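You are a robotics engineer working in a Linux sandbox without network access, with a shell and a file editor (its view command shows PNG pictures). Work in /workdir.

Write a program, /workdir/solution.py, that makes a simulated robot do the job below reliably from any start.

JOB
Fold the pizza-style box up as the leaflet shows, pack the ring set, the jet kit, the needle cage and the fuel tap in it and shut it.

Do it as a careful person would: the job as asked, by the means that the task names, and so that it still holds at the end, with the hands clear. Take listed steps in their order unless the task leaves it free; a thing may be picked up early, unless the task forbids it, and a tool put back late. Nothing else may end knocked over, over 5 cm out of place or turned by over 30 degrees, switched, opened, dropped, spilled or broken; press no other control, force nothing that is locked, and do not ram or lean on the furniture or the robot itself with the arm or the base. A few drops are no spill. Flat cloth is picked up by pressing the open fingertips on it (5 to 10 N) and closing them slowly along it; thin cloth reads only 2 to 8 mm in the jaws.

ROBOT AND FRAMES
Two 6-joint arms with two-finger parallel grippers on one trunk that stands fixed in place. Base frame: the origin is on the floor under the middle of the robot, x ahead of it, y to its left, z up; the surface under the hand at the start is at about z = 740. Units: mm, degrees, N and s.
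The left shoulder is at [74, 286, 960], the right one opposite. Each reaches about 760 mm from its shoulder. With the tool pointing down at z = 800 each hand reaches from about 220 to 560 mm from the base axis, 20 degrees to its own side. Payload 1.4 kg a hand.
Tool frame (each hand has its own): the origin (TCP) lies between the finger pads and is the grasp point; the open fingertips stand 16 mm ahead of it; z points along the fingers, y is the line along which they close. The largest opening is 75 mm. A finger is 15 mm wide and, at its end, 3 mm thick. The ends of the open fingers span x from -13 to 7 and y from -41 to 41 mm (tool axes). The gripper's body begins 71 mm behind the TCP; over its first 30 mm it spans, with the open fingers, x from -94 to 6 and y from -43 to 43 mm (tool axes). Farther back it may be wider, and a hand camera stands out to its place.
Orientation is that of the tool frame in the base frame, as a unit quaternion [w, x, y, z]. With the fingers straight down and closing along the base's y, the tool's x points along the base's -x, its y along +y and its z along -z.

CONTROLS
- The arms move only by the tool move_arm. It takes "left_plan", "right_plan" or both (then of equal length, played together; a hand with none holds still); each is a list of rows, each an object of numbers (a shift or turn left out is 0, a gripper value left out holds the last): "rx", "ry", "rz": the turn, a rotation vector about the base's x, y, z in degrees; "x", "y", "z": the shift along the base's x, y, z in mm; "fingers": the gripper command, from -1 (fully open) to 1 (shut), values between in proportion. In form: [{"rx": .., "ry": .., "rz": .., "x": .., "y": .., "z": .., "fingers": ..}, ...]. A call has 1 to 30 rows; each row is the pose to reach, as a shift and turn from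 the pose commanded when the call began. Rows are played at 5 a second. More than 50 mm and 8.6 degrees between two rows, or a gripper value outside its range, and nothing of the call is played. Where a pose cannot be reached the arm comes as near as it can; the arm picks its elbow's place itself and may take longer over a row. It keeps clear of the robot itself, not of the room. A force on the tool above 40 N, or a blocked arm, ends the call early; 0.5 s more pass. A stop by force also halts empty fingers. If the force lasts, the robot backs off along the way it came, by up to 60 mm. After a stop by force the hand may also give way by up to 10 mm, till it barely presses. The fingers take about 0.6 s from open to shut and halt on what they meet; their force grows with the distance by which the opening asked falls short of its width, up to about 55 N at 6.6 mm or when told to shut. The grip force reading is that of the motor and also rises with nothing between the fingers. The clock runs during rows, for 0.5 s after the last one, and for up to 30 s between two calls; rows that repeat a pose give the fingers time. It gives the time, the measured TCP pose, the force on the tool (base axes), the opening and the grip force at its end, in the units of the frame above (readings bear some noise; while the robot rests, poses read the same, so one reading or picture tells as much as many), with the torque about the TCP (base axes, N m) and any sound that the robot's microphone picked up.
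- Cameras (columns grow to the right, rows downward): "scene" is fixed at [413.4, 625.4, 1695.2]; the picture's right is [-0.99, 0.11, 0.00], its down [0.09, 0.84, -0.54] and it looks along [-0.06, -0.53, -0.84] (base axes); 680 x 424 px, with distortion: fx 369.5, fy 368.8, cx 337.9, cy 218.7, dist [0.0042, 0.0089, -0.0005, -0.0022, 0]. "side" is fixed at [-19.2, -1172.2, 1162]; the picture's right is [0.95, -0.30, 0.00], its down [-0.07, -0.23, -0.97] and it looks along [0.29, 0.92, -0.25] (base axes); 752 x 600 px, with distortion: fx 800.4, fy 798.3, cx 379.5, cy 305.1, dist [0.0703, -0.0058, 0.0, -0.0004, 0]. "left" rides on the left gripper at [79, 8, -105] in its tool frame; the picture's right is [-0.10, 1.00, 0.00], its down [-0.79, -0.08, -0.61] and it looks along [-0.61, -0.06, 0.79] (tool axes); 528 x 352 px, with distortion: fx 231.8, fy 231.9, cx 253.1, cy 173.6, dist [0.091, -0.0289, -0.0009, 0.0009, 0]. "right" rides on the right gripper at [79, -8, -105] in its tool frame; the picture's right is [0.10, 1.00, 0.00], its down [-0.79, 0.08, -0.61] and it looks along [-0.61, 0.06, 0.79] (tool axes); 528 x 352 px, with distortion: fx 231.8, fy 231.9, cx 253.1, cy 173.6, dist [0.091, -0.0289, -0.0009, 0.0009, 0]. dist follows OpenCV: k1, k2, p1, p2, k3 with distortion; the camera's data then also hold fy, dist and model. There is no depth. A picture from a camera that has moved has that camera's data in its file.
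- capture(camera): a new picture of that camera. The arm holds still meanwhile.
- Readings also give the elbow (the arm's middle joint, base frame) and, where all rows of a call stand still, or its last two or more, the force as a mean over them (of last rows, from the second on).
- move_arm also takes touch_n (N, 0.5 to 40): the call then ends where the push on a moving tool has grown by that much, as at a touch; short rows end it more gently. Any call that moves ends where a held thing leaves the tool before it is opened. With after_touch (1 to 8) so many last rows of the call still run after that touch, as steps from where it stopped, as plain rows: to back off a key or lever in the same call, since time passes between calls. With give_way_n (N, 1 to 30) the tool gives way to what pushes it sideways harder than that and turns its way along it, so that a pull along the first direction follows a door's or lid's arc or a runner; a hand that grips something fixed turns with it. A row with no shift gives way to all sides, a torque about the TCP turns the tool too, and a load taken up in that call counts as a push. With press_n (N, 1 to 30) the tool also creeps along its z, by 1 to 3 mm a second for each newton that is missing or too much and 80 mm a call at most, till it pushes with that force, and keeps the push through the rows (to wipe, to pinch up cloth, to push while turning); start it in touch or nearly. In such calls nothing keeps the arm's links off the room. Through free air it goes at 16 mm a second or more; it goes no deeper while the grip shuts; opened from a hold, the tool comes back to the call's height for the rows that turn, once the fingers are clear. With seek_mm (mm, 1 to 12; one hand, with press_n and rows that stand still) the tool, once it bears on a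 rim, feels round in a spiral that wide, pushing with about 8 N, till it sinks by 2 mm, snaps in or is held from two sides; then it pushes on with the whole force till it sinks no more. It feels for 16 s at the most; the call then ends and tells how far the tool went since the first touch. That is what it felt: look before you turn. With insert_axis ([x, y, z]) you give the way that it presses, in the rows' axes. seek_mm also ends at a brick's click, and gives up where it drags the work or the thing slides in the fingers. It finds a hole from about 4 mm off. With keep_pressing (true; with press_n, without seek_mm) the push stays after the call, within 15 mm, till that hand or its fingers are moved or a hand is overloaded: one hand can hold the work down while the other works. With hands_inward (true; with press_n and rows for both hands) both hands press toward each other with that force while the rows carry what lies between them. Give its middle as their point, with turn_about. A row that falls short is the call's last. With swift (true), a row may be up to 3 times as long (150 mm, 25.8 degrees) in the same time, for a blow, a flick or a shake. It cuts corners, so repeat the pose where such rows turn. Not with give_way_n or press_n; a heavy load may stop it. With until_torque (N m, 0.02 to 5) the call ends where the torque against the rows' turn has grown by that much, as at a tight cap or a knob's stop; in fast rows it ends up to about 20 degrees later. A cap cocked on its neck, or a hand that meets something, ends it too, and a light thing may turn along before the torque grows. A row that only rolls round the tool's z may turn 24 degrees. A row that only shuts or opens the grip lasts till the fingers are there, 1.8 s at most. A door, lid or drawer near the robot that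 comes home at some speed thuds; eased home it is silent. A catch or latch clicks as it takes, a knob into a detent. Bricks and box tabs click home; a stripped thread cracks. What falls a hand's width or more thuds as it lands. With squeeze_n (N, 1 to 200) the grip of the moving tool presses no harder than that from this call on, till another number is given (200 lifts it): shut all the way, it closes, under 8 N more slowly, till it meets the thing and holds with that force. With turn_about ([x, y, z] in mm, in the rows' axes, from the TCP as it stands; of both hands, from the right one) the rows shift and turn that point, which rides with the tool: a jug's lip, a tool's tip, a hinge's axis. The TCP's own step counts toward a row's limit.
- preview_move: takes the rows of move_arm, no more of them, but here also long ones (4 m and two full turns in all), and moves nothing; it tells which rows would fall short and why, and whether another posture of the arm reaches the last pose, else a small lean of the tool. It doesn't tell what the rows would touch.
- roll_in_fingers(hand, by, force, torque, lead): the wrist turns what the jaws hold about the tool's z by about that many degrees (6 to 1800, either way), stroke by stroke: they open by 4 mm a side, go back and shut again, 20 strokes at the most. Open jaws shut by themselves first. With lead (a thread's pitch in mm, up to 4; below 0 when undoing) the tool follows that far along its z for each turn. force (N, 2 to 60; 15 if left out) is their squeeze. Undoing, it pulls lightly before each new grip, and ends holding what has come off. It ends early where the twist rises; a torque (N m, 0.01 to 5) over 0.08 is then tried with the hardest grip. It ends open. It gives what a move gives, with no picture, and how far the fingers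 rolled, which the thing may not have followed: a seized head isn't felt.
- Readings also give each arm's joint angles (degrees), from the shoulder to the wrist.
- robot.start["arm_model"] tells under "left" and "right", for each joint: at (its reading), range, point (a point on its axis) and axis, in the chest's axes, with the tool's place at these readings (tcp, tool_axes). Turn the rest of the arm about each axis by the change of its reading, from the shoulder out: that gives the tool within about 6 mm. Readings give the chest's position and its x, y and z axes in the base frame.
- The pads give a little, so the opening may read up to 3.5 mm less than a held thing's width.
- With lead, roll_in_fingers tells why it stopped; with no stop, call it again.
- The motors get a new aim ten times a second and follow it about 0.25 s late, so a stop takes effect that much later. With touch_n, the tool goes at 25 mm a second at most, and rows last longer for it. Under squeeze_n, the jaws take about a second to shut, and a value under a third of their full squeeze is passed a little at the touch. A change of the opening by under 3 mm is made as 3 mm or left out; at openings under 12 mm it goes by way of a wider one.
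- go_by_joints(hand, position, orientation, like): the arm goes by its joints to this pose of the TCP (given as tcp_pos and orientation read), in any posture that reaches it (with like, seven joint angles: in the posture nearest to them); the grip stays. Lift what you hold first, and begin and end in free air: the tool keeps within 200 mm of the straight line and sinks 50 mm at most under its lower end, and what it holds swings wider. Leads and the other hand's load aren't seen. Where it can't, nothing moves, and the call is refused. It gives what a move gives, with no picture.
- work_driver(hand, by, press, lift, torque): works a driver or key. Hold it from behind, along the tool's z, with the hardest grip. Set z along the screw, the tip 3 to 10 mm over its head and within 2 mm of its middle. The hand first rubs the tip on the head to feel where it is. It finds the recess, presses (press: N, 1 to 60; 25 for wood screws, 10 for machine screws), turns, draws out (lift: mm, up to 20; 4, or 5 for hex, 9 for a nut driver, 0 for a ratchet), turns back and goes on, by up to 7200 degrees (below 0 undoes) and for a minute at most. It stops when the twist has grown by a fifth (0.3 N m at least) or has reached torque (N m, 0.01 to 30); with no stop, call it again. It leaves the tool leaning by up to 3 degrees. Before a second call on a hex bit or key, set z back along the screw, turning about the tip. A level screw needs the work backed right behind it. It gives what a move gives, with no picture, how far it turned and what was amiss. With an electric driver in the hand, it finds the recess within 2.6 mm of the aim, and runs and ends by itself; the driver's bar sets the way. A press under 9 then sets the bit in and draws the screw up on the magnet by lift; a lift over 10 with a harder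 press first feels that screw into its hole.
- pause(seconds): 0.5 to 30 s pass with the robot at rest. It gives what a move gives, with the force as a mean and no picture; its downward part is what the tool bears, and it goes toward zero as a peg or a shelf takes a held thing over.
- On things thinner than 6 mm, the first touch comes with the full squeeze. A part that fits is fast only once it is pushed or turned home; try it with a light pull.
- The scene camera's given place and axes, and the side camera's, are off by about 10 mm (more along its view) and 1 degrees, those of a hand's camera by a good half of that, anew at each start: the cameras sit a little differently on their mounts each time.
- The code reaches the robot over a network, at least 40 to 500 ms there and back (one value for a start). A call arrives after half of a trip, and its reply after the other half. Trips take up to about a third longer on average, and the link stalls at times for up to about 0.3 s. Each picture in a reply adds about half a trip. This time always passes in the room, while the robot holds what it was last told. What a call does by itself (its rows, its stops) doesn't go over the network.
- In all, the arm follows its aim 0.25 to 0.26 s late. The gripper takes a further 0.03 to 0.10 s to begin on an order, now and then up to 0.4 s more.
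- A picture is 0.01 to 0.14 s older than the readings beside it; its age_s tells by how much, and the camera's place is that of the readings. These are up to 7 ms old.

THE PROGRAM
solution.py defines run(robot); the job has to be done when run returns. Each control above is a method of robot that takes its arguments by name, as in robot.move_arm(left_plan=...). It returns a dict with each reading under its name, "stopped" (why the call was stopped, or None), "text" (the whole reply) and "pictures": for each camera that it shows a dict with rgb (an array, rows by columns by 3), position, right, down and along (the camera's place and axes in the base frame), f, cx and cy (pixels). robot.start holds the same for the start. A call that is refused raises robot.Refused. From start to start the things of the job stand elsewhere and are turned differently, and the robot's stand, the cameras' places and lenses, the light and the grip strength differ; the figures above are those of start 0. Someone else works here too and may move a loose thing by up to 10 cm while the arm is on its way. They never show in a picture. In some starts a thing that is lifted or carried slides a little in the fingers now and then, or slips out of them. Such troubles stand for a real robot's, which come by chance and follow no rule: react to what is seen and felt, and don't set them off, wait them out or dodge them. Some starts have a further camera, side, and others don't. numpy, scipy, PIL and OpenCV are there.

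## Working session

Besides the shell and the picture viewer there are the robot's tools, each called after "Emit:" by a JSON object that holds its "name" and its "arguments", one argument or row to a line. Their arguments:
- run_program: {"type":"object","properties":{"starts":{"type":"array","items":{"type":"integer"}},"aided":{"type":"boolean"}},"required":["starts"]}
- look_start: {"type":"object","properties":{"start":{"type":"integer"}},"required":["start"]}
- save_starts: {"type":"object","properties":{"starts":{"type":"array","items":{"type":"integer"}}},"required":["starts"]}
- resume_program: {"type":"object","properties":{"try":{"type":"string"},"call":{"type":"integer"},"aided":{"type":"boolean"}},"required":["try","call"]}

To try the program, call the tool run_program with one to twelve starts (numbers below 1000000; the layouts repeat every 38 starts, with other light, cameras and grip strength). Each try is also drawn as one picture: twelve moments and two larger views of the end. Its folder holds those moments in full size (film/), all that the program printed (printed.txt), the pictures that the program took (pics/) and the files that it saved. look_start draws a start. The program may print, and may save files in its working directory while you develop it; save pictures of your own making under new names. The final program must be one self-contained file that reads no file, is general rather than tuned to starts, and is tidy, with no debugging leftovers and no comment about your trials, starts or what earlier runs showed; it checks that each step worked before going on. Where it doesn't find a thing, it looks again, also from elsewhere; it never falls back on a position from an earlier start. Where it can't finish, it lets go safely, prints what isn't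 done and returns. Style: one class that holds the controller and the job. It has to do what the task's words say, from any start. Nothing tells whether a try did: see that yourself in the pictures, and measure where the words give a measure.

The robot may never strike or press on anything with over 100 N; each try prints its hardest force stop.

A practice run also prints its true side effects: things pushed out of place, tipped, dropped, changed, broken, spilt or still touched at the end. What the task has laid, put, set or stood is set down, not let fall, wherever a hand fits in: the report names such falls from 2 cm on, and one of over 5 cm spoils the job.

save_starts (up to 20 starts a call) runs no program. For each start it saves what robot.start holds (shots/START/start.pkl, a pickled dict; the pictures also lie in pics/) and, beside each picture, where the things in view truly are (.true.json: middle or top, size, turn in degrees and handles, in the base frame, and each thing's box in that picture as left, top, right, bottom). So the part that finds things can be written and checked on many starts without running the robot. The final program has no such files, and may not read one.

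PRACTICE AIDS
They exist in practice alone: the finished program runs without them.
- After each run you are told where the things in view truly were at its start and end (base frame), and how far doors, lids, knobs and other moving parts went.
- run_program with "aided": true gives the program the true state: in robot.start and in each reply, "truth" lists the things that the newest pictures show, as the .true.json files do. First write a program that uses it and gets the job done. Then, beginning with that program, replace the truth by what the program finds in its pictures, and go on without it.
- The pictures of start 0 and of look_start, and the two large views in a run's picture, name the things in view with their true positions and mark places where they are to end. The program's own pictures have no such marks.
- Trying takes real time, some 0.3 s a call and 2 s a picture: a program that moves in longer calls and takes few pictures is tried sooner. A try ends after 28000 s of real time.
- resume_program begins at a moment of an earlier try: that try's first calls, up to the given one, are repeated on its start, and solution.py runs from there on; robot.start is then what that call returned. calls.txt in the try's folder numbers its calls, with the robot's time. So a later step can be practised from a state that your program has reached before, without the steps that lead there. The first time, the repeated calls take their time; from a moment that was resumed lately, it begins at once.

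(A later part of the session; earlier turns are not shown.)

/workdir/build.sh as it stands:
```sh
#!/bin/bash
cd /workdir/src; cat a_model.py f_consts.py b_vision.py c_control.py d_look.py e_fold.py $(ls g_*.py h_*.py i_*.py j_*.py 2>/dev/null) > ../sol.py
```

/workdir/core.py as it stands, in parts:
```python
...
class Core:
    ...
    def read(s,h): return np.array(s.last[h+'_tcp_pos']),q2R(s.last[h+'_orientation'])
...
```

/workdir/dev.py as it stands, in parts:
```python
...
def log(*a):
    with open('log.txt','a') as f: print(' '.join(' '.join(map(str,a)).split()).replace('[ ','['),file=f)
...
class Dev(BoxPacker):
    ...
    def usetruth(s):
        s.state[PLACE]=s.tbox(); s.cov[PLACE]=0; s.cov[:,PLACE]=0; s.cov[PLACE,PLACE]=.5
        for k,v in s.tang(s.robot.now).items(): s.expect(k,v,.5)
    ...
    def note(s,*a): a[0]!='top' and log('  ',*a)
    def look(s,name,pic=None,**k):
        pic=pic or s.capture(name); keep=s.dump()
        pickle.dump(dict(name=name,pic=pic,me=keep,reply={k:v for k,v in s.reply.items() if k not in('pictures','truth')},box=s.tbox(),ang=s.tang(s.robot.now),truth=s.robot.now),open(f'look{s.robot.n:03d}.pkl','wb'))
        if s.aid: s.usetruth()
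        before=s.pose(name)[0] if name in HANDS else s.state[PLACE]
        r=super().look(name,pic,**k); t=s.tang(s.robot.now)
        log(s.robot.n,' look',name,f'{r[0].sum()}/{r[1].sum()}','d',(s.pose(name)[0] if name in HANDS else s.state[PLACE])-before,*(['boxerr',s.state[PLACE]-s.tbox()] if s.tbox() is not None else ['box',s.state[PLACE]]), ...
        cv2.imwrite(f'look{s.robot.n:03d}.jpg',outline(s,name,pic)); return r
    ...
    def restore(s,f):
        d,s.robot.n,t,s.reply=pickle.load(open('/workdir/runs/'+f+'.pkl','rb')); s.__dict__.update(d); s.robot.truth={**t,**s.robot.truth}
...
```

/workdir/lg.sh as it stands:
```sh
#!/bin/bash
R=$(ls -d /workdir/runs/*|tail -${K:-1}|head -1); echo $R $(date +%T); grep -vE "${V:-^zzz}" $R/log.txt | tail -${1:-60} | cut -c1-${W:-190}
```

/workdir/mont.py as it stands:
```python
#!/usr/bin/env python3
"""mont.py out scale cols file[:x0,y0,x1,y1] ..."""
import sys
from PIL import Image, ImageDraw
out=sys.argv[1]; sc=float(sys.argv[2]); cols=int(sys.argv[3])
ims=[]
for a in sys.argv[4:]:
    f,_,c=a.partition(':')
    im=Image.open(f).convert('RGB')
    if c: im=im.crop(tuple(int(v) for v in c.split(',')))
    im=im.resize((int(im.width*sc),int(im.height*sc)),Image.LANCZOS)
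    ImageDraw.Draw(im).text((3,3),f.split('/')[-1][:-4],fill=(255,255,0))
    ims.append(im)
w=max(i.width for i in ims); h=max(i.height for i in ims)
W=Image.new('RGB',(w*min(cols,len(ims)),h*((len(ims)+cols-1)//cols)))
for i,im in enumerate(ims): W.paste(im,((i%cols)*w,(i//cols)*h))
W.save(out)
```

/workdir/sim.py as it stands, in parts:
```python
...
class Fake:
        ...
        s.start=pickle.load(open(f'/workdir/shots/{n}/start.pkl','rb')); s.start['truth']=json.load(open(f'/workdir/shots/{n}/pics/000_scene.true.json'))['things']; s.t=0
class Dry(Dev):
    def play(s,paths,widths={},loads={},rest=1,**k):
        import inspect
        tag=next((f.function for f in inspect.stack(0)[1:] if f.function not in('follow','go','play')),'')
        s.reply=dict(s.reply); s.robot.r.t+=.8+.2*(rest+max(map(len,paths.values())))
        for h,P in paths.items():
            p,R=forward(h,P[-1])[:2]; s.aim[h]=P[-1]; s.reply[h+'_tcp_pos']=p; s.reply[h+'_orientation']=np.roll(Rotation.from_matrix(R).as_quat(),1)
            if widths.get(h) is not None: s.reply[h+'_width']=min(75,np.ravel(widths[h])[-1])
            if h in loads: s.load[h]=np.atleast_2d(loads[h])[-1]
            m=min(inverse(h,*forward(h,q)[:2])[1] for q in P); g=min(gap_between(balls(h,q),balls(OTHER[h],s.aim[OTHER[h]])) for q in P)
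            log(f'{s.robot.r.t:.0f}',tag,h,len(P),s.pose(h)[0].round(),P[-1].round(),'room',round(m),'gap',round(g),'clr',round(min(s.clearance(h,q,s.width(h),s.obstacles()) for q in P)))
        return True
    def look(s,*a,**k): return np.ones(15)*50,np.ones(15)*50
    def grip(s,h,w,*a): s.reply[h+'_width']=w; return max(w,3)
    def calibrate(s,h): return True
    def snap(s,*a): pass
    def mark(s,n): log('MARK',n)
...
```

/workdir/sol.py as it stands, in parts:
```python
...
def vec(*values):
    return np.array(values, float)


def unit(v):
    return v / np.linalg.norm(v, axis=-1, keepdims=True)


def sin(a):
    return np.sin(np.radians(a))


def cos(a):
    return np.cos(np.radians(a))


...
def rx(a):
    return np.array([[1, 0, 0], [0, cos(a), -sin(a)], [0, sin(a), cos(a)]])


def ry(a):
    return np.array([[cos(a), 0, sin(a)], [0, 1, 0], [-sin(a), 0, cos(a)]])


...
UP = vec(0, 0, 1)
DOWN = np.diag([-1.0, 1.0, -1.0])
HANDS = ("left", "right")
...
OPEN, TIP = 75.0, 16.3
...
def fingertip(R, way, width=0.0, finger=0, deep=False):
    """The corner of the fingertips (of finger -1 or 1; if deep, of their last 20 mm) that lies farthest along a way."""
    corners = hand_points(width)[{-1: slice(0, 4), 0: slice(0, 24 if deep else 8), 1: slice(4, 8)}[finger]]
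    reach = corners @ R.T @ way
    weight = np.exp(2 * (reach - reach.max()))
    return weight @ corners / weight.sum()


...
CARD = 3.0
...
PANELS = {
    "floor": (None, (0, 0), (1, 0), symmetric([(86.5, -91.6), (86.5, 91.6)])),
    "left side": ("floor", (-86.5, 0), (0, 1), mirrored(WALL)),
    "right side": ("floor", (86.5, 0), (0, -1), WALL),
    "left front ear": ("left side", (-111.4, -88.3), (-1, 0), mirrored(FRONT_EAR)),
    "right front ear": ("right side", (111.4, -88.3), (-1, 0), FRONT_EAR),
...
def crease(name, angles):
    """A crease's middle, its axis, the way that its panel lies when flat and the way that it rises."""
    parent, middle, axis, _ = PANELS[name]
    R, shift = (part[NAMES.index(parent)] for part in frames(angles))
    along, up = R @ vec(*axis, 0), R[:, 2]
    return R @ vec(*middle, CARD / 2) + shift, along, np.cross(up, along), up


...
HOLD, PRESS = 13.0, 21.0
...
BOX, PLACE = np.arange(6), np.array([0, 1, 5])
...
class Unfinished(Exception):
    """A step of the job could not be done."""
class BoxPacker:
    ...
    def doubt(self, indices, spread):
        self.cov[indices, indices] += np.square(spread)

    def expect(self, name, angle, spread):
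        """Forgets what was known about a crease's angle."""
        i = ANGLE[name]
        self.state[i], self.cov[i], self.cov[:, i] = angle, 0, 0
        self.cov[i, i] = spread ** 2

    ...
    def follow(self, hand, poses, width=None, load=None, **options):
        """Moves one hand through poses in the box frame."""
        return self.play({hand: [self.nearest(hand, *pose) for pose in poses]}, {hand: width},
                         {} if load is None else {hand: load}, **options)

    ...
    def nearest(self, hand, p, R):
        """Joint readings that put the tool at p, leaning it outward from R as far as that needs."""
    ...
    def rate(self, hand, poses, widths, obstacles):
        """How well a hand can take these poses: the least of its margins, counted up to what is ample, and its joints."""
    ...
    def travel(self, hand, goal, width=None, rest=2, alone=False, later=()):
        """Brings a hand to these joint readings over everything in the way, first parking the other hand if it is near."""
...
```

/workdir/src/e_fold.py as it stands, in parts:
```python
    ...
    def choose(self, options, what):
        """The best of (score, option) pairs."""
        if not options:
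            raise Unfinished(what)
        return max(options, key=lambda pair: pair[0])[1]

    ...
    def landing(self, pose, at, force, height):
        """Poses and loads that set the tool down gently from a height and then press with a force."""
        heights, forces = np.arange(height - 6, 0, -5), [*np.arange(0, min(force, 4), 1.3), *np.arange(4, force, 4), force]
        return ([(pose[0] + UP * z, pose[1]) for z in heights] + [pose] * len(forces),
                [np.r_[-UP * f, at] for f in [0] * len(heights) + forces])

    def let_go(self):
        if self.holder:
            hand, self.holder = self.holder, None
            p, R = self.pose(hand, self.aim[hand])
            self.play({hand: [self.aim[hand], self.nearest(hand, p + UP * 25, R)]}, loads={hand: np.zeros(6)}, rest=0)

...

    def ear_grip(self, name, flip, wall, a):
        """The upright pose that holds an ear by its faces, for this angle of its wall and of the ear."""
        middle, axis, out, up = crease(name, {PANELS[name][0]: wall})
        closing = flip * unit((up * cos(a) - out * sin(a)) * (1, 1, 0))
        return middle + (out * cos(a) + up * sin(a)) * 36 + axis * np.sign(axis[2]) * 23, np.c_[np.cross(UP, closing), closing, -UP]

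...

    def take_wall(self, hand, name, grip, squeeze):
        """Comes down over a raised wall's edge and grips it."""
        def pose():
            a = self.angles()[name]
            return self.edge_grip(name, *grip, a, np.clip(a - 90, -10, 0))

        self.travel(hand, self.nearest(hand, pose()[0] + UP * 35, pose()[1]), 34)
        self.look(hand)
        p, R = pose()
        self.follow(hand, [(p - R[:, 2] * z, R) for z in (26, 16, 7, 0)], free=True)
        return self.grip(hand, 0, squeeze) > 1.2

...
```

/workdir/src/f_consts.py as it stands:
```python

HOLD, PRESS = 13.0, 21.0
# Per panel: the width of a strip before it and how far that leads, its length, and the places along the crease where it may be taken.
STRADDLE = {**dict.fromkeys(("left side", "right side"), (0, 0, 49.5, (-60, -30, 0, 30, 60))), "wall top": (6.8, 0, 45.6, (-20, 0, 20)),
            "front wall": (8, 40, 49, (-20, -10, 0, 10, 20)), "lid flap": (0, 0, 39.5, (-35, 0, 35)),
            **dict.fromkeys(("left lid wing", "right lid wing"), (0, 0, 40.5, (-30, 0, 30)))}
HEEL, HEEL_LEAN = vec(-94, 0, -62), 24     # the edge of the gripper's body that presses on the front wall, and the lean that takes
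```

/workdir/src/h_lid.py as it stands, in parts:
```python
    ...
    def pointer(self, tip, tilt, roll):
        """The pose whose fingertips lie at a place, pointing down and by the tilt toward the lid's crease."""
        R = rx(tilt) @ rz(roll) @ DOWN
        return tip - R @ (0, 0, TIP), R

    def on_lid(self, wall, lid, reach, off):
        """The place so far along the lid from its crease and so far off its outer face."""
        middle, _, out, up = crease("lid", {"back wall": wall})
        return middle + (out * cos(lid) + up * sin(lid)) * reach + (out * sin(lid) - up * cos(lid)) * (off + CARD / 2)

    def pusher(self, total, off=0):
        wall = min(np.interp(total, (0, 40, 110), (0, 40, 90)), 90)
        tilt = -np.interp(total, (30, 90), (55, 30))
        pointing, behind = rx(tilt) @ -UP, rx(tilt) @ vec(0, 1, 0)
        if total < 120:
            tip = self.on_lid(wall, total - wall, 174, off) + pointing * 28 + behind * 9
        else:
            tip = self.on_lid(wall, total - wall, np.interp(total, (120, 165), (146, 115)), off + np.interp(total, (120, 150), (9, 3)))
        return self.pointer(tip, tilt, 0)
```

Emit:
{"name": "resume_program", "arguments": {
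  "try": "053_start7",
  "call": 259,
  "aided": true
}}

```text
start 7: the program ran to its end; ended at 735 s after 34 calls; force stops 0; side effects: po box is still touched; picture: runs/054_start7/film.png
truly, at the start (base frame, mm): pizza-style box middle [380.0, 66.0, 741.0], turned 10.0 degrees; ring set middle [274.0, -379.0, 749.0], turned 7.0 degrees; pizza-style box inside top [379.0, 67.0, 743.0], turned 10.0 degrees; jet kit middle [302.0, -273.0, 750.0], turned 102.0 degrees; needle cage middle [389.0, -245.0, 750.0], turned -100.0 degrees; fuel tap middle [463.0, -367.0, 750.0], turned -101.0 degrees; pizza-style box left side middle [270.0, 47.0, 741.0], turned to 0.0 degrees (shut 90.0, open 0.0); pizza-style box left front ear middle [289.0, -69.0, 741.0], turned to -0.0 degrees (shut 90.0, open 0.0); pizza-style box front wall middle [399.0, -49.0, 741.0], turned to -0.0 degrees (shut 90.0, open 0.0); pizza-style box wall top middle [403.0, -77.0, 741.0], turned to -0.0 degrees (shut 90.0, open 0.0); pizza-style box inner wall middle [408.0, -104.0, 741.0], turned to 0.0 degrees (shut 90.0, open 0.0); pizza-style box left back ear middle [251.0, 161.0, 741.0], turned to 0.0 degrees (shut 90.0, open 0.0); pizza-style box back wall middle [360.0, 180.0, 741.0], turned to -0.0 degrees (shut 90.0, open 0.0); pizza-style box right side middle [489.0, 84.0, 741.0], turned to 0.0 degrees (shut 90.0, open 0.0); pizza-style box right front ear middle [508.0, -32.0, 741.0], turned to -0.0 degrees (shut 90.0, open 0.0); pizza-style box right back ear middle [470.0, 198.0, 741.0], turned to 0.0 degrees (shut 90.0, open 0.0)
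truly, at the end (base frame, mm): pizza-style box middle [399.0, 33.0, 741.0], turned 9.0 degrees; ring set middle [274.0, -379.0, 749.0], turned 7.0 degrees; pizza-style box inside top [399.0, 35.0, 743.0], turned 9.0 degrees; jet kit middle [302.0, -273.0, 750.0], turned 102.0 degrees; needle cage middle [389.0, -246.0, 750.0], turned -99.0 degrees; fuel tap middle [463.0, -367.0, 750.0], turned -101.0 degrees; pizza-style box inner wall middle [413.0, -51.0, 766.0], turned to 89.4 degrees (shut 90.0, open 0.0); pizza-style box front wall middle [414.0, -58.0, 766.0], turned to 89.4 degrees (shut 90.0, open 0.0); pizza-style box wall top middle [414.0, -54.0, 791.0], turned to 89.8 degrees (shut 90.0, open 0.0); pizza-style box right front ear middle [471.0, -45.0, 766.0], turned to 89.6 degrees (shut 90.0, open 0.0); pizza-style box left side middle [314.0, 19.0, 766.0], turned to 90.0 degrees (shut 90.0, open 0.0); pizza-style box right side middle [485.0, 47.0, 766.0], turned to 89.1 degrees (shut 90.0, open 0.0); pizza-style box lid flap middle [352.0, 322.0, 843.0], turned to 61.7 degrees (shut 90.0, open 0.0); pizza-style box left back ear middle [325.0, 116.0, 766.0], turned to 78.8 degrees (shut 90.0, open 0.0); pizza-style box right back ear middle [443.0, 138.0, 766.0], turned to 72.4 degrees (shut 90.0, open 0.0); pizza-style box back wall middle [380.0, 148.0, 741.0], turned to 0.0 degrees (shut 90.0, open 0.0)
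truly, parts that move: pizza-style box left side turns from 90 (shut) to 0 (open) degrees: 0 at the start, 0 to 90.7 on the way, 90 at the end; pizza-style box left front ear turns from 90 (shut) to 0 (open) degrees: -0 at the start, -0 to 89.6 on the way, 89.6 at the end; pizza-style box front wall turns from 90 (shut) to 0 (open) degrees: -0 at the start, -0 to 89.4 on the way, 89.4 at the end; pizza-style box wall top turns from 90 (shut) to 0 (open) degrees: -0 at the start, -0 to 90.5 on the way, 89.8 at the end; pizza-style box inner wall turns from 90 (shut) to 0 (open) degrees: 0 at the start, 0 to 89.4 on the way, 89.4 at the end; pizza-style box left back ear turns from 90 (shut) to 0 (open) degrees: 0 at the start, 0 to 150.8 on the way, 78.8 at the end; pizza-style box back wall turns from 90 (shut) to 0 (open) degrees: -0 at the start, -0.3 to 2.1 on the way, 0 at the end; pizza-style box right side turns from 90 (shut) to 0 (open) degrees: 0 at the start, 0 to 91.6 on the way, 89.1 at the end
```

```bash
cd /workdir && W=200 ./lg.sh 70; ls runs/054_start7/*.jpg | tail -4
```

```text
/workdir/runs/054_start7 10:56:53
start 10:53:48
choose reach the left lid wing 12 17.3 left 1 0 0 40
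260 655s travel l:[-89 236 34] e[-3.7 -0.8 -1.8] a[0 1 0] F[0 -1 2] w75/0 D6 | 434 -45 27
261 look left 35/65 d [1.9 0.9 0.8] boxerr [-0. -0.1 0.1] | 434 -45 27
262 659s fold_flat l:[-83 239 16] e[1 1.2 -2.6] a[0 0 0] F[-3 4 18] w65/2 D21 | 434 -45 27 LW=39
263 663s fold_flat l:[-46 240 16] e[4.3 3 -9.6] a[0 -1 -3] F[-4 2 20] w14/0 D73 | 433 -45 27 LW=150
264 667s fold_flat l:[-68 235 71] e[-0.4 -1.9 -0.4] a[0 1 0] F[3 -6 -2] w75/0 D3 | 433 -45 27 LW=78
265 look left 44/88 d [2.4 1.3 -1.1] boxerr [-0.1 -0. 0.4] | 433 -45 27
choose reach the left lid wing 14 20.2 left 1 0 0 40
266 675s fold_flat l:[-35 239 16] e[-0.1 1.8 -7.5] a[-1 0 -2] F[4 -3 20] w16/0 D47 | 432 -46 27 LW=165
267 678s fold_flat l:[-67 236 75] e[0.1 -1.5 -0.2] a[0 0 0] F[3 -5 0] w75/0 D3 | 432 -46 27 LW=87
268 look left 51/84 d [1.6 0.1 -1.2] boxerr [-0. 0. 0.3] | 432 -46 27
choose reach the right lid wing 16 19.4 left -1 0 0 40
269 682s travel l:[68 238 34] e[0.4 1.1 -1.5] a[0 0 0] F[0 0 3] w75/0 D8 | 432 -46 27
270 look left 36/68 d [-3. 1.4 2.4] boxerr [0. -0. -0.8] | 432 -46 27
271 688s fold_flat l:[32 238 18] e[-2.7 0.2 -4.3] a[0 0 1] F[-3 -1 19] w17/0 D56 | 433 -46 27 RW=166
272 691s fold_flat l:[69 237 75] e[1.2 -0.3 0.7] a[0 0 0] F[-6 5 1] w75/0 D3 | 432 -46 27 RW=90
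273 look left 48/89 d [-6.5 -0.1 -1.6] boxerr [0.1 0.1 -0.3] | 432 -46 27
choose move the box 62 39.9 left left side 1
274 695s travel l:[-92 49 90] e[-5.9 -0.7 -0.5] a[0 0 0] F[-1 8 -1] w34/0 D7 | 432 -46 27
275 look left 53/92 d [4.4 0.9 -0. ] boxerr [-0.1 -0.1 0.4] | 432 -46 27
276 697s take_wall l:[-88 48 55] e[-1.5 -1.6 -0.6] a[0 0 0] F[0 -1 2] w34/0 D13 | 432 -46 27
278 703s slide l:[-58 159 50] e[1.3 0.7 -1.3] a[0 0 0] F[0 -3 3] w2/30 D9 | 401 32 8
280 706s slide l:[-86 49 108] e[1.7 -0.9 2.2] a[0 0 0] F[-1 1 -4] w30/0 D11 | 401 32 8
281 look left 55/95 d [1.5 1.9 1.5] boxerr [-0.2 -0.1 0.3] | 401 32 8
MARK wings call 281 10:55:15
strokes [1, 0]
choose reach the lid with both hands 1 30.6 left [2. -22. 20.] 66 0
282 711s travel l:[-46 379 192] e[1.4 0.1 2.3] a[0 0 0] F[6 3 2] w30/0 D1 | 401 32 8
283 715s travel r:[-4 -25 34] e[-5.9 -2.5 -1.6] a[-1 1 0] F[0 1 2] w0/42 D11 | 401 32 8
284 718s team r:[-2 -24 14] e[-4.2 -2.1 -6.3] a[-1 1 0] F[0 1 17] w0/42 D77 | 401 32 8
left [1, -30, 0]
285 720s travel l:[-3 322 82] e[-0.2 0.5 1.2] a[0 0 0] F[0 1 5] w34/0 D9 | 401 32 8
286 look left 68/96 d [1.6 -3.1 1.2] boxerr [-0. 0.1 0. ] | 401 32 8
287 723s take_wall l:[-2 321 47] e[0.5 0.1 1.2] a[0 0 0] F[-6 1 2] w34/0 D9 | 401 32 8
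289 729s raise_lid l:[0 127 223] e[3.4 -12.4 -17.6] a[-4 -1 1] F[-4 10 -10] w2/30 D20 | 401 32 8 RS=89 LID=72 FL=43
291 732s raise_lid l:[-5 278 155] e[-2 -2.6 0 ] a[-1 1 1] F[6 -4 1] w2/30 D5 | 399 33 9 LID=30 FL=53
292 734s raise_lid l:[-30 279 205] e[1.9 1 1.4] a[0 -1 0] F[-1 2 -4] w30/0 D8 | 399 33 9 FL=62
293 look left 58/84 d [0.4 -0.4 -1.1] boxerr [0. -0. 0.3] | 399 33 9
MARK raised call 293 10:55:58
runs/054_start7/look281.jpg
runs/054_start7/look286.jpg
runs/054_start7/look290.jpg
runs/054_start7/look293.jpg
```

View /workdir/runs/054_start7/film.png

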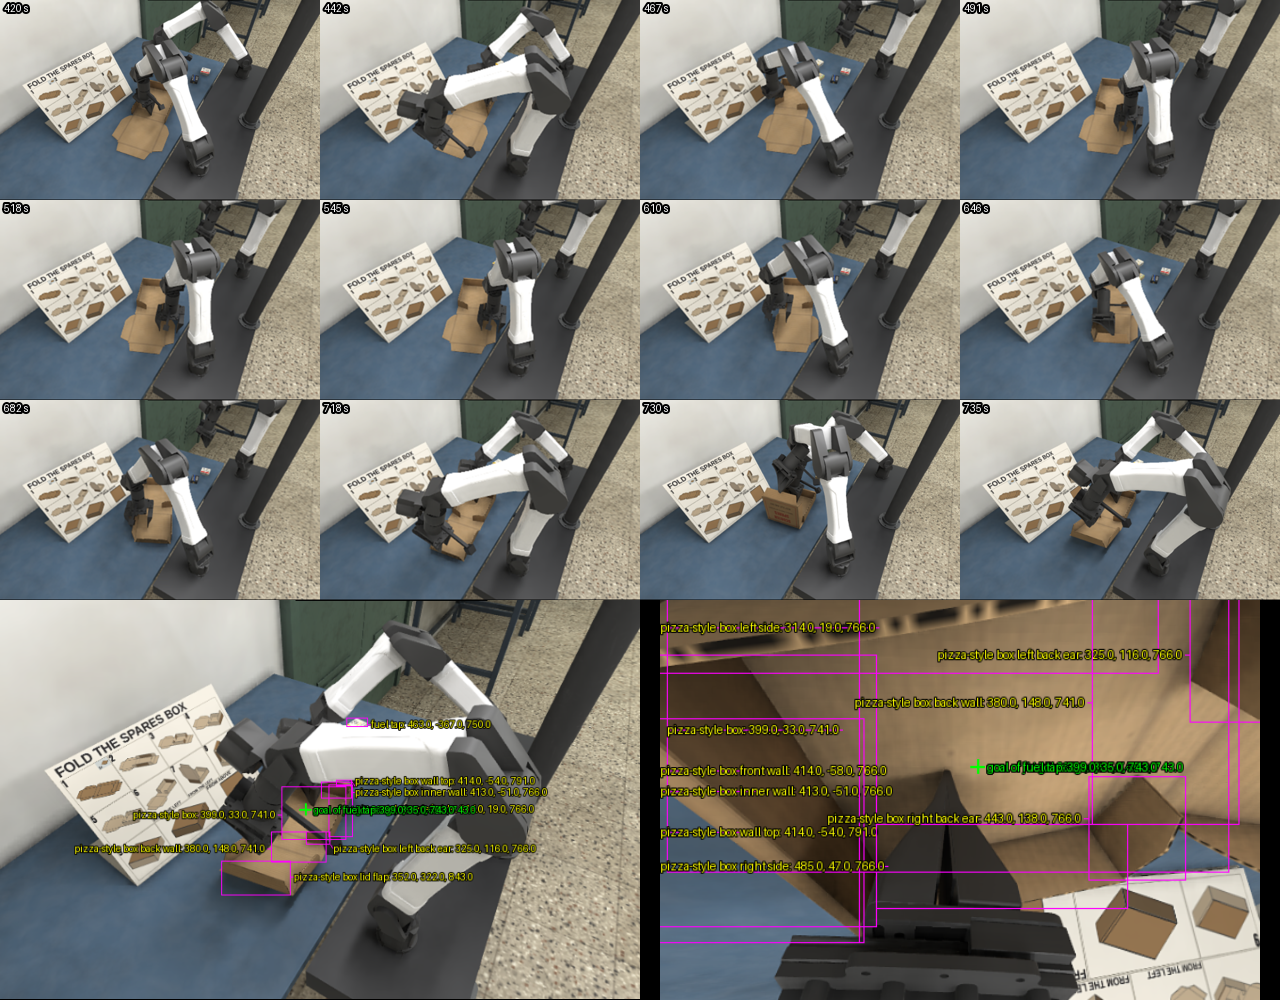

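```bash
cd /workdir
python3 - <<'E'
p='src/e_fold.py'; s=open(p).read()
a=s.index('    def ear_grip('); b=s.index('    def take_wall(')
s=s[:a]+'''    def ear_grip(self, name, flip, wall, a, lean=0):
        """The pose that holds an ear by its faces, for this angle of its wall and of the ear."""
        middle, axis, out, up = crease(name, {PANELS[name][0]: wall})
        closing = flip * unit((up * cos(a) - out * sin(a)) * (1, 1, 0))
        return (middle + (out * cos(a) + up * sin(a)) * 38 + axis * np.sign(axis[2]) * 24,
                np.c_[np.cross(UP, closing), closing, -UP] @ ry(lean))

    def turn_ear(self, name, low, high, goes=4):
        """Grips an ear and turns it in well past its place, till it stays between two angles."""
        wall, full = PANELS[name][0], min((low + 13) / 0.6, 168)
        for go in range(goes + 1):
            slope, start, options = self.angles()[wall], self.angles()[name], []
            if low <= start <= high:
                return
            if go == goes:
                raise Unfinished(f"turn in the {name}")
            for end in (full, 130) if start < 55 else (full,) if start < low else (low - 22,):
                picks = np.linspace(start, end, 7)
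                obstacles = [self.obstacles({name: a, wall: 88}, [name, wall]) for a in picks]
                for hand, flip, lean in product(HANDS, (-1, 1), (-12, 0, 12)):
                    score, path = self.rate(hand, [self.ear_grip(name, flip, slope if a == start else 87, a, lean) for a in picks], 3, obstacles)
                    if score > 0 and abs(np.diff(path, axis=0)).max() < 60:
                        cost = min(abs(path[0] - self.aim[hand]).max(), 60) / 20 + abs(lean) / 6 + (full - end) / 6
                        options.append((score - cost, (hand, flip, lean, end, path)))
            hand, flip, lean, end, path = self.choose(options, f"reach the {name}")
            self.let_go()
            p, R = self.ear_grip(name, flip, slope, start, lean)
            self.travel(hand, self.nearest(hand, p + UP * 34, R), 34, later=path)
            self.look(hand)
            slope, start = self.angles()[wall], self.angles()[name]
            p, R = self.ear_grip(name, flip, slope, start, lean)
            self.follow(hand, [(p + UP * z, R) for z in (26, 16, 7, 0)], free=True)
            self.note(self.grip(hand, 0, 30))
            angles = [*np.linspace(start, end, 2 + int(abs(end - start) / 8))[1:], end]
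            self.follow(hand, [self.ear_grip(name, flip, 88, a, lean) for a in angles],
                        load=[np.r_[-UP * np.interp(abs(a - start), (0, 40), (2, 9)), 0, 0, 0] for a in angles])
            rest = 0.6 * end - 5 if end > start else low + 6
            self.follow(hand, [self.ear_grip(name, flip, 89, a, lean) for a in np.linspace(end, rest, 2 + int(abs(end - rest) / 8))[1:]],
                        load=np.r_[-UP * 5, 0, 0, 0])
            p, R = self.pose(hand)
            self.follow(hand, [(p + UP * z, R) for z in (0, 0, 0, 15, 35, 55)], [0, 26], np.zeros(6), free=True, squeeze_n=200)
            self.doubt(PLACE, (3, 3, 1))
            self.expect(name, rest - 4, 10)
            self.expect(wall, max(slope, 80), 6)
            self.look(hand)

'''+s[b:]
open(p,'w').write(s)
E
cat >> src/h_lid.py <<'E'

    def hold_floor(self):
        hand, spot = "right", vec(0, -45, CARD)
        R = rx(20) @ DOWN
        tip = fingertip(R, -UP)
        self.travel(hand, self.nearest(hand, spot - R @ tip + UP * 16, R), 0, rest=0)
        poses, loads = self.landing((spot - R @ tip, R), tip, HOLD, 16)
        self.follow(hand, poses, load=loads, rest=0)
        self.holder = hand

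    def get_behind(self):
        total = self.angles()["back wall"] + self.angles()["lid"]
        p, R = self.pusher(total - 6)
        self.travel("left", self.nearest("left", p + (0, 45, 5), R), 0)
        self.go("left", p, R, free=True)
        return total

    def shut(self):
        self.hold_floor()
        total = self.get_behind()
        self.follow("left", [self.pusher(a) for a in np.linspace(total, 80, 8)])
        self.follow("left", [self.pusher(a) for a in np.linspace(88, 112, 4)])
        self.snap("scene")
        self.let_go()
        self.holder = "left"
        p, R = self.pose("right")
        self.follow("right", [(p + UP * 25, R), (p + (0, -10, 50), R)], rest=0)
        self.go("right", *self.pointer(vec(0, -135, 85), 50, 0), free=True, rest=2)
        self.snap("right")
        for part in ((118, 124), (130, 136), (142, 148, 154, 161)):
            self.follow("left", [self.pusher(a) for a in part])
        self.snap("right")
        self.mark("tuck")
        self.go("right", *self.pointer(vec(0, -73, 80), 50, 0), step=12)
        self.snap("scene")
        steps = [(164, 74), (167, 67), (170.5, 62)]
        self.play({"left": [self.nearest("left", *self.pusher(a)) for a, _ in steps],
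                   "right": [self.nearest("right", *self.pointer(vec(0, -74 - (a - 164) / 2, z), 50, 0)) for a, z in steps]})
        self.go("right", *self.pointer(vec(0, -135, 95), 50, 0))
        self.snap("right")
        self.follow("left", [self.pusher(a) for a in (174, 177, 180, 180, 180)], load=[np.r_[-UP * f, 0, 0, TIP] for f in (0, 0, 0, 2, 4)])
        self.snap("right")
        p, R = self.pusher(180)
        self.follow("left", [(p + UP * z, R) for z in (5, 15, 30, 60, 100)], load=np.zeros(6), rest=5)
        self.snap("right", "scene")
E
./build.sh
cat > solution.py <<'E'
import sys; sys.path.insert(0,'/workdir')
from dev import *
def run(robot):
    s=Dev(robot); s.restore('054_start7/raised'); s.usetruth()
    s.let_go()
    for n in ('left back ear','right back ear'):
        try: s.turn_ear(n,86,100,2)
        except Unfinished as e: log('FAIL',e)
    s.mark('ears')
    s.shut()
E
cat > /tmp/dry.py <<'E'
import sys; sys.path.insert(0,'/workdir')
from sim import *
import os,solution; os.chdir('/tmp'); open('log.txt','w')
solution.Dev=Dry
try: solution.run(Fake(7))
finally: print(open('log.txt').read())
E
sed -i 's/s.usetruth()$/s.aid and s.usetruth()/' solution.py; sed -i 's/^class Dry(Dev):/class Dry(Dev):\n    aid=False/' sim.py; python3 /tmp/dry.py | cut -c1-150
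```

```text
start 10:58:21
1 let_go right 2 [3. -22. 46.] [38. 44. 89. 30. 86. 41.] room 28 gap 235 clr 21
choose reach the left back ear 3 9.6 left -1 0 165
5 travel right 13 [-167. -411. 190.] [-23. -8. 124. 48. 82. -22.] room 26 gap 217 clr 24
7 travel left 7 [-49. 96. 84.] [26. 28. 106. 47. 88. 47.] room 36 gap 405 clr 18
9 turn_ear left 4 [-49. 97. 50.] [26. 32. 109. 40. 88. 47.] room 37 gap 405 clr 15
3
12 turn_ear left 12 [-78. 52. 50.] [43. 36. 101. 43. 88. -22.] room 33 gap 325 clr -3
15 turn_ear left 9 [-49. 86. 51.] [29. 34. 105. 42. 88. 35.] room 33 gap 333 clr 1
17 turn_ear left 6 [-48. 87. 105.] [28. 28. 100. 53. 88. 35.] room 33 gap 404 clr -1
choose reach the right back ear 3 10.9 left -1 0 165
19 travel left 4 [52. 101. 85.] [20. 46. 75. 60. 88. 13.] room 21 gap 412 clr 18
21 turn_ear left 4 [52. 101. 51.] [20. 49. 78. 54. 88. 13.] room 21 gap 455 clr 12
3
25 turn_ear left 13 [79. 53. 50.] [20. 48. 81. 53. 88. 104.] room 14 gap 362 clr -4
28 turn_ear left 9 [50. 87. 51.] [20. 49. 78. 54. 88. 34.] room 21 gap 362 clr 0
30 turn_ear left 6 [50. 88. 105.] [20. 45. 73. 63. 88. 34.] room 20 gap 425 clr -3
MARK ears
33 travel right 12 [0. -47. 36.] [30. 50. 82. 37. 69. 23.] room 22 gap 54 clr 10
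36 hold_floor right 10 [0. -47. 20.] [30. 52. 83. 35. 69. 23.] room 24 gap 68 clr -2
40 travel left 15 [-0. 341. 73.] [-36. 49. 94. 69. 40. -40.] room 2 gap 85 clr 15
41 get_behind left 2 [-0. 296. 68.] [-30. 45. 102. 58. 37. -31.] room 24 gap 292 clr 5
44 shut left 8 [0. 143. 203.] [3. 16. 101. 55. 55. 16.] room 29 gap 179 clr -10
46 shut left 4 [1. 31. 197.] [21. 24. 91. 50. 63. 34.] room 28 gap 77 clr 95
47 let_go right 2 [0. -47. 45.] [30. 49. 82. 39. 69. 23.] room 24 gap 77 clr -2
48 shut right 2 [-0. -56. 95.] [29. 44. 79. 47. 69. 21.] room 23 gap 49 clr 35
50 shut right 5 [-0. -146. 96.] [9. 44. 90. 43. 37. -0.] room 25 gap 70 clr 21
52 shut left 2 [1. 29. 188.] [21. 24. 92. 48. 63. 35.] room 28 gap 142 clr 88
53 shut left 2 [1. 9. 163.] [23. 28. 93. 43. 63. 37.] room 29 gap 126 clr 69
55 shut left 4 [1. -9. 107.] [25. 35. 96. 32. 64. 39.] room 30 gap 96 clr 56
MARK tuck
57 shut right 6 [-0. -84. 91.] [17. 43. 93. 31. 38. 13.] room 29 gap 36 clr 20
59 shut left 3 [1. -12. 87.] [26. 37. 97. 28. 64. 40.] room 31 gap 33 clr 51
59 shut right 3 [-0. -89. 73.] [16. 46. 94. 28. 38. 12.] room 30 gap 33 clr 9
60 shut right 3 [-0. -146. 106.] [9. 43. 90. 44. 37. -0.] room 28 gap 55 clr 16
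62 shut left 5 [1. -14. 68.] [26. 39. 98. 25. 64. 40.] room 32 gap 94 clr 40
65 shut left 5 [1. -14. 168.] [26. 30. 88. 44. 64. 40.] room 27 gap 91 clr 44
```

Emit:
{"name": "resume_program", "arguments": {
  "try": "054_start7",
  "call": 293,
  "aided": true
}}

```text
start 7: the program ran to its end; ended at 832 s after 51 calls; force stops 0; side effects: none; picture: runs/055_start7/film.png
truly, at the start (base frame, mm): pizza-style box middle [380.0, 66.0, 741.0], turned 10.0 degrees; ring set middle [274.0, -379.0, 749.0], turned 7.0 degrees; pizza-style box inside top [379.0, 67.0, 743.0], turned 10.0 degrees; jet kit middle [302.0, -273.0, 750.0], turned 102.0 degrees; needle cage middle [389.0, -245.0, 750.0], turned -100.0 degrees; fuel tap middle [463.0, -367.0, 750.0], turned -101.0 degrees; pizza-style box left side middle [270.0, 47.0, 741.0], turned to 0.0 degrees (shut 90.0, open 0.0); pizza-style box left front ear middle [289.0, -69.0, 741.0], turned to -0.0 degrees (shut 90.0, open 0.0); pizza-style box front wall middle [399.0, -49.0, 741.0], turned to -0.0 degrees (shut 90.0, open 0.0); pizza-style box wall top middle [403.0, -77.0, 741.0], turned to -0.0 degrees (shut 90.0, open 0.0); pizza-style box inner wall middle [408.0, -104.0, 741.0], turned to 0.0 degrees (shut 90.0, open 0.0); pizza-style box left back ear middle [251.0, 161.0, 741.0], turned to 0.0 degrees (shut 90.0, open 0.0); pizza-style box back wall middle [360.0, 180.0, 741.0], turned to -0.0 degrees (shut 90.0, open 0.0); pizza-style box right side middle [489.0, 84.0, 741.0], turned to 0.0 degrees (shut 90.0, open 0.0); pizza-style box right front ear middle [508.0, -32.0, 741.0], turned to -0.0 degrees (shut 90.0, open 0.0); pizza-style box right back ear middle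 [470.0, 198.0, 741.0], turned to 0.0 degrees (shut 90.0, open 0.0)
truly, at the end (base frame, mm): pizza-style box middle [417.0, 25.0, 741.0], turned 18.0 degrees; ring set middle [274.0, -379.0, 749.0], turned 7.0 degrees; pizza-style box inside top [417.0, 26.0, 743.0], turned 18.0 degrees; jet kit middle [302.0, -273.0, 750.0], turned 102.0 degrees; needle cage middle [389.0, -246.0, 750.0], turned -99.0 degrees; fuel tap middle [463.0, -367.0, 750.0], turned -101.0 degrees; pizza-style box wall top middle [445.0, -59.0, 791.0], turned to 89.7 degrees (shut 90.0, open 0.0); pizza-style box front wall middle [446.0, -63.0, 766.0], turned to 89.4 degrees (shut 90.0, open 0.0); pizza-style box inner wall middle [444.0, -56.0, 766.0], turned to 89.4 degrees (shut 90.0, open 0.0); pizza-style box right front ear middle [499.0, -41.0, 766.0], turned to 89.6 degrees (shut 90.0, open 0.0); pizza-style box right side middle [499.0, 52.0, 766.0], turned to 89.9 degrees (shut 90.0, open 0.0); pizza-style box left side middle [336.0, -2.0, 766.0], turned to 91.4 degrees (shut 90.0, open 0.0); pizza-style box right back ear middle [445.0, 128.0, 766.0], turned to 88.0 degrees (shut 90.0, open 0.0); pizza-style box left back ear middle [334.0, 91.0, 765.0], turned to 88.6 degrees (shut 90.0, open 0.0); pizza-style box back wall middle [381.0, 135.0, 741.0], turned to -0.0 degrees (shut 90.0, open 0.0); pizza-style box right lid wing middle [428.0, 253.0, 797.0], turned to 90.2 degrees (shut 90.0, open 0.0)
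truly, parts that move: pizza-style box left side turns from 90 (shut) to 0 (open) degrees: 0 at the start, 0 to 91.5 on the way, 91.4 at the end; pizza-style box left front ear turns from 90 (shut) to 0 (open) degrees: -0 at the start, -0 to -0 on the way, -0 at the end; pizza-style box front wall turns from 90 (shut) to 0 (open) degrees: -0 at the start, -0 to 89.4 on the way, 89.4 at the end; pizza-style box wall top turns from 90 (shut) to 0 (open) degrees: -0 at the start, -0 to 90.3 on the way, 89.7 at the end; pizza-style box inner wall turns from 90 (shut) to 0 (open) degrees: 0 at the start, 0 to 89.4 on the way, 89.4 at the end; pizza-style box left back ear turns from 90 (shut) to 0 (open) degrees: 0 at the start, 0 to 164.7 on the way, 88.6 at the end; pizza-style box back wall turns from 90 (shut) to 0 (open) degrees: -0 at the start, -0.1 to 12.1 on the way, -0 at the end; pizza-style box right side turns from 90 (shut) to 0 (open) degrees: 0 at the start, 0 to 91.4 on the way, 89.9 at the end
```

```bash
cd /workdir && W=200 ./lg.sh 70; ls runs/055_start7/*.jpg | tail -8 | xargs python3 mont.py v/m.png 0.4 3
```

```text
/workdir/runs/055_start7 11:04:20
start 11:00:48
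294 736s let_go r:[6 -21 44] e[2.4 2.4 -1.2] a[0 -1 0] F[0 0 -3] w0/42 D17 | 399 33 9
choose reach the left back ear 3 9.6 left -1 0 165
295 740s travel r:[-164 -412 191] e[1.3 0.4 1.4] a[0 0 -1] F[4 -3 1] w0/42 D7 | 399 33 9 LID=28
296 743s travel l:[-54 98 79] e[-4.7 2.3 -5.7] a[0 1 0] F[-2 3 1] w34/0 D5 | 399 33 9
297 look left 83/124 d [2.2 2.7 1.6] boxerr [-0.1 -0.1 0.2] | 399 33 9
298 745s turn_ear l:[-49 97 50] e[0.2 1 -0.2] a[0 0 0] F[0 0 2] w34/0 D9 | 399 33 9
2.4
300 752s turn_ear l:[-79 51 48] e[-0.8 -1 -2.3] a[0 0 0] F[3 -5 9] w2/30 D16 | 397 33 9 LBE=165
301 755s turn_ear l:[-48 88 47] e[1.9 1.9 -4.1] a[0 0 0] F[6 -5 2] w2/30 D6 | 397 34 8 LBE=94
302 757s turn_ear l:[-47 85 103] e[0.7 -2.3 0.8] a[0 0 0] F[-1 1 -3] w26/0 D11 | 397 34 8 LBE=89
303 look left 113/160 d [2.1 1.5 0. ] boxerr [-0.1 -0.1 0.1] | 397 34 8
choose reach the right back ear 3 10.9 left -1 0 165
304 760s travel l:[52 103 85] e[0.6 2.9 -0.2] a[0 0 0] F[-10 5 0] w34/0 D5 | 397 34 8
305 look left 48/90 d [-1.6 -1.9 -1.8] boxerr [0. 0.2 -0. ] | 397 34 8
306 762s turn_ear l:[51 98 51] e[-0.2 -1.9 0 ] a[0 0 0] F[0 0 2] w34/0 D12 | 397 34 8
2.0
308 769s turn_ear l:[77 53 47] e[-1.9 1.6 -3.9] a[1 0 -1] F[5 -5 10] w2/30 D35 | 406 30 12 RBE=158
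309 772s turn_ear l:[49 85 49] e[-0.1 -0.2 -2.2] a[0 0 0] F[-6 4 6] w2/31 D19 | 406 30 13 RBE=89
310 775s turn_ear l:[51 86 106] e[1.8 0.5 2.4] a[0 0 0] F[-1 1 -4] w26/0 D13 | 406 30 13 RBE=84
311 look left 57/90 d [-2.8 1.1 1.5] boxerr [0.2 -0. -0.3] | 406 30 13
choose reach the right back ear 3 10.8 left -1 0 165
312 777s travel l:[50 93 83] e[1 0.6 -1.9] a[0 0 0] F[-1 -1 2] w34/0 D11 | 406 30 13
313 look left 53/79 d [-0.9 -1.1 0.1] boxerr [0.3 0.5 -0.1] | 406 30 13
314 780s turn_ear l:[49 91 52] e[0.6 -1 1.8] a[0 0 0] F[0 0 2] w34/0 D14 | 406 30 13
2.0
316 785s turn_ear l:[75 53 49] e[-3.6 1.7 -1.7] a[0 0 -2] F[4 -4 11] w2/30 D37 | 417 25 18 RBE=157
317 788s turn_ear l:[49 84 51] e[-0.2 -1.6 0 ] a[0 0 0] F[-7 4 7] w2/30 D21 | 417 25 18 RBE=89
318 791s turn_ear l:[51 85 108] e[1.4 0.5 2.2] a[0 0 0] F[0 0 -3] w26/0 D13 | 417 25 18
319 look left 59/92 d [-0.1 1. -0.1] boxerr [-0. -0.1 0. ] | 417 25 18
MARK ears call 319 11:02:27
320 795s travel r:[-5 -48 34] e[-5.3 0.6 -1 ] a[0 1 0] F[0 0 2] w0/42 D12 | 417 25 18
321 798s hold_floor r:[-3 -50 11] e[-3.2 -1.9 -8 ] a[0 1 0] F[3 2 16] w0/42 D67 | 417 25 18
322 802s travel l:[0 342 70] e[0.4 0.7 0 ] a[0 0 0] F[1 0 3] w0/44 D6 | 417 25 18 LID=26
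323 804s get_behind l:[-1 295 65] e[-1.2 -0.8 0 ] a[0 0 -1] F[4 4 -3] w0/44 D6 | 417 25 18
324 806s shut l:[0 142 203] e[0.3 -0.2 -0.5] a[0 0 -1] F[-5 2 -2] w0/45 D2 | 417 25 18 FL=80
325 808s shut l:[-2 31 196] e[-2.1 0.9 -1.7] a[0 0 -1] F[-6 6 -2] w0/44 D10 | 417 25 18
327 810s let_go r:[6 -49 43] e[5.5 -0.4 -0.7] a[0 0 0] F[-1 -1 -3] w0/42 D17 | 417 25 18
328 811s shut r:[10 -55 97] e[4.1 3.5 3.3] a[0 -1 0] F[-1 1 -3] w0/42 D15 | 417 25 18
329 813s shut r:[1 -152 95] e[0.5 -4.2 -0.9] a[0 0 0] F[-12 3 2] w0/42 D5 | 417 25 18
331 815s shut l:[3 27 187] e[2.8 -0.3 -1.4] a[0 0 0] F[7 -5 0] w0/45 D9 | 417 25 18
332 817s shut l:[-2 8 160] e[-2.1 0 -3.9] a[0 1 0] F[-1 1 2] w0/44 D8 | 417 25 18
333 819s shut l:[0 -8 106] e[0.1 1.9 -1.2] a[0 0 0] F[1 0 3] w0/44 D11 | 417 25 18
MARK tuck call 334 11:03:09
335 821s shut r:[-1 -82 89] e[-0.5 3.9 -1.2] a[0 0 0] F[9 -3 -2] w0/42 D12 | 417 25 18
337 823s shut l:[0 -13 89] e[-0.1 -0.2 0.6] a[0 0 0] F[1 1 3] w0/45 D13 r:[0 -86 71] e[0.3 3.3 -2 ] a[0 0 0] F[-1 0 2] w0/42 D13 | 417 25 18
338 825s shut r:[2 -145 107] e[2.2 2.9 1.3] a[1 0 0] F[-12 5 0] w0/42 D12 | 417 25 18
340 828s shut l:[-4 -4 51] e[-4.4 11 -18.5] a[4 1 1] F[0 0 4] w0/44 D15 | 417 25 18
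342 831s shut l:[3 -15 176] e[3.3 -0.2 6.6] a[-1 0 0] F[0 1 -3] w0/44 D11 | 417 25 18
```

View /workdir/v/m.png

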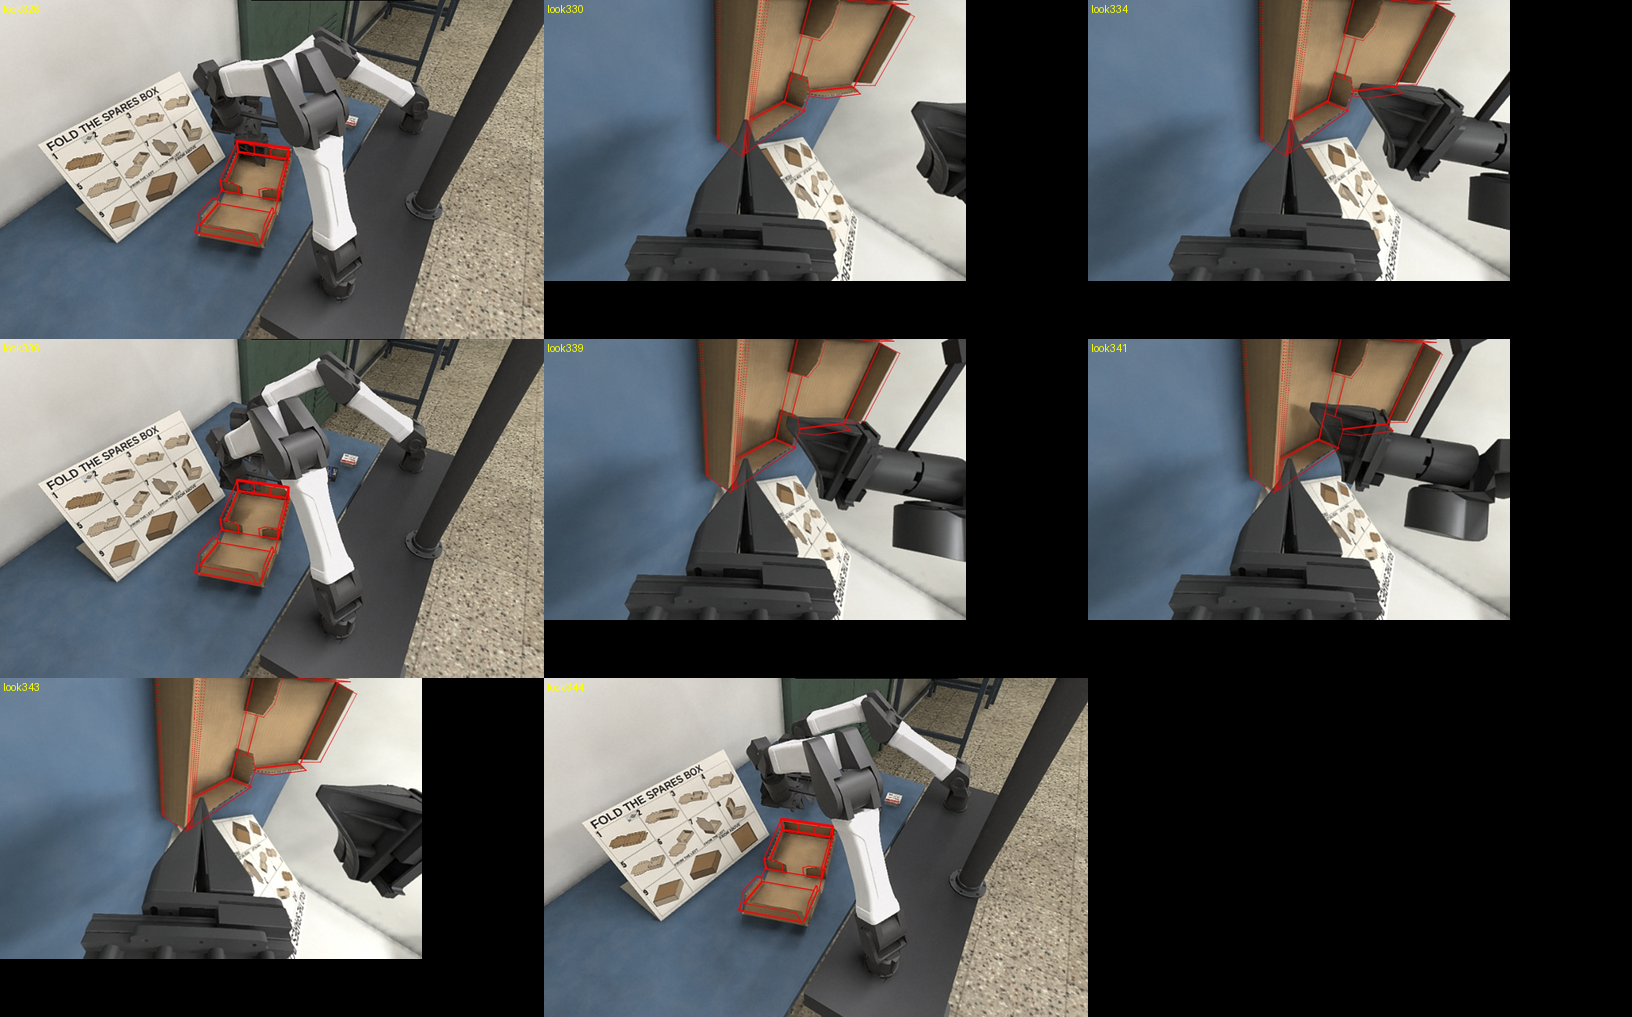

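```bash
cd /workdir && python3 - <<'E'
p='src/h_lid.py'; s=open(p).read()
a=s.index('    def pusher('); b=s.index('    def hold_floor(')
s=s[:a]+'''    def pusher(self, total, off=0):
        wall = np.interp(total, (35, 70, 110, 150), (0, 15, 55, 90))
        reach = np.interp(total, (20, 60, 100, 150), (148, 115, 100, 115))
        tip = self.on_lid(wall, total - wall, reach, off + np.interp(total, (20, 60), (12, 3)))
        return self.pointer(tip, -np.interp(total, (75, 120), (55, 30)), 0)

'''+s[b:]
s=s.replace("self.pusher(total - 6)","self.pusher(total, 9)")
s=s.replace('''        self.follow("left", [self.pusher(a) for a in np.linspace(88, 112, 4)])
        self.snap("scene")''','''        self.snap("scene")
        self.follow("left", [self.pusher(a) for a in np.linspace(88, 112, 4)])
        self.snap("scene")''')
open(p,'w').write(s)
E
./build.sh
cat > solution.py <<'E'
import sys; sys.path.insert(0,'/workdir')
from dev import *
def run(robot):
    s=Dev(robot); s.restore('055_start7/ears'); s.aid and s.usetruth()
    s.expect('lid',26,1)
    s.shut()
E
python3 /tmp/dry.py | cut -c1-150
```

```text
start 11:05:27
3 travel right 12 [0. -47. 34.] [29. 58. 67. 48. 68. 12.] room 14 gap 47 clr 10
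6 hold_floor right 10 [-0. -47. 18.] [29. 60. 67. 46. 68. 12.] room 17 gap 63 clr -2
10 travel left 15 [-0. 337. 59.] [-38. 41. 114. 50. 37. -32.] room 12 gap 80 clr 4
12 get_behind left 2 [0. 292. 54.] [-30. 38. 121. 36. 35. -19.] room 33 gap 286 clr 2
14 shut left 8 [0. 173. 137.] [-6. 17. 127. 21. 38. 19.] room 31 gap 174 clr -9
16 shut left 4 [1. 94. 153.] [13. 18. 111. 31. 59. 36.] room 39 gap 107 clr 53
17 let_go right 2 [0. -47. 43.] [29. 57. 66. 50. 68. 12.] room 16 gap 96 clr -2
18 shut right 2 [-1. -56. 93.] [28. 53. 62. 58. 68. 11.] room 14 gap 87 clr 34
21 shut right 6 [-0. -146. 95.] [9. 61. 58. 68. 38. -14.] room 12 gap 107 clr 21
22 shut left 2 [1. 63. 152.] [18. 22. 104. 35. 65. 40.] room 35 gap 170 clr 61
24 shut left 2 [1. 34. 143.] [22. 27. 100. 33. 66. 43.] room 33 gap 140 clr 56
25 shut left 4 [1. -7. 106.] [26. 35. 96. 27. 67. 48.] room 31 gap 94 clr 56
MARK tuck
28 shut right 6 [-1. -84. 90.] [16. 57. 67. 55. 37. -3.] room 13 gap 32 clr 20
29 shut left 3 [1. -12. 87.] [26. 38. 96. 24. 68. 48.] room 31 gap 26 clr 51
29 shut right 3 [-1. -88. 72.] [15. 59. 68. 53. 37. -3.] room 17 gap 27 clr 9
31 shut right 3 [-0. -146. 105.] [9. 60. 57. 70. 38. -14.] room 12 gap 50 clr 16
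33 shut left 5 [1. -14. 68.] [27. 40. 97. 21. 68. 48.] room 31 gap 88 clr 40
36 shut left 5 [1. -14. 168.] [27. 31. 87. 40. 68. 48.] room 27 gap 86 clr 44
```

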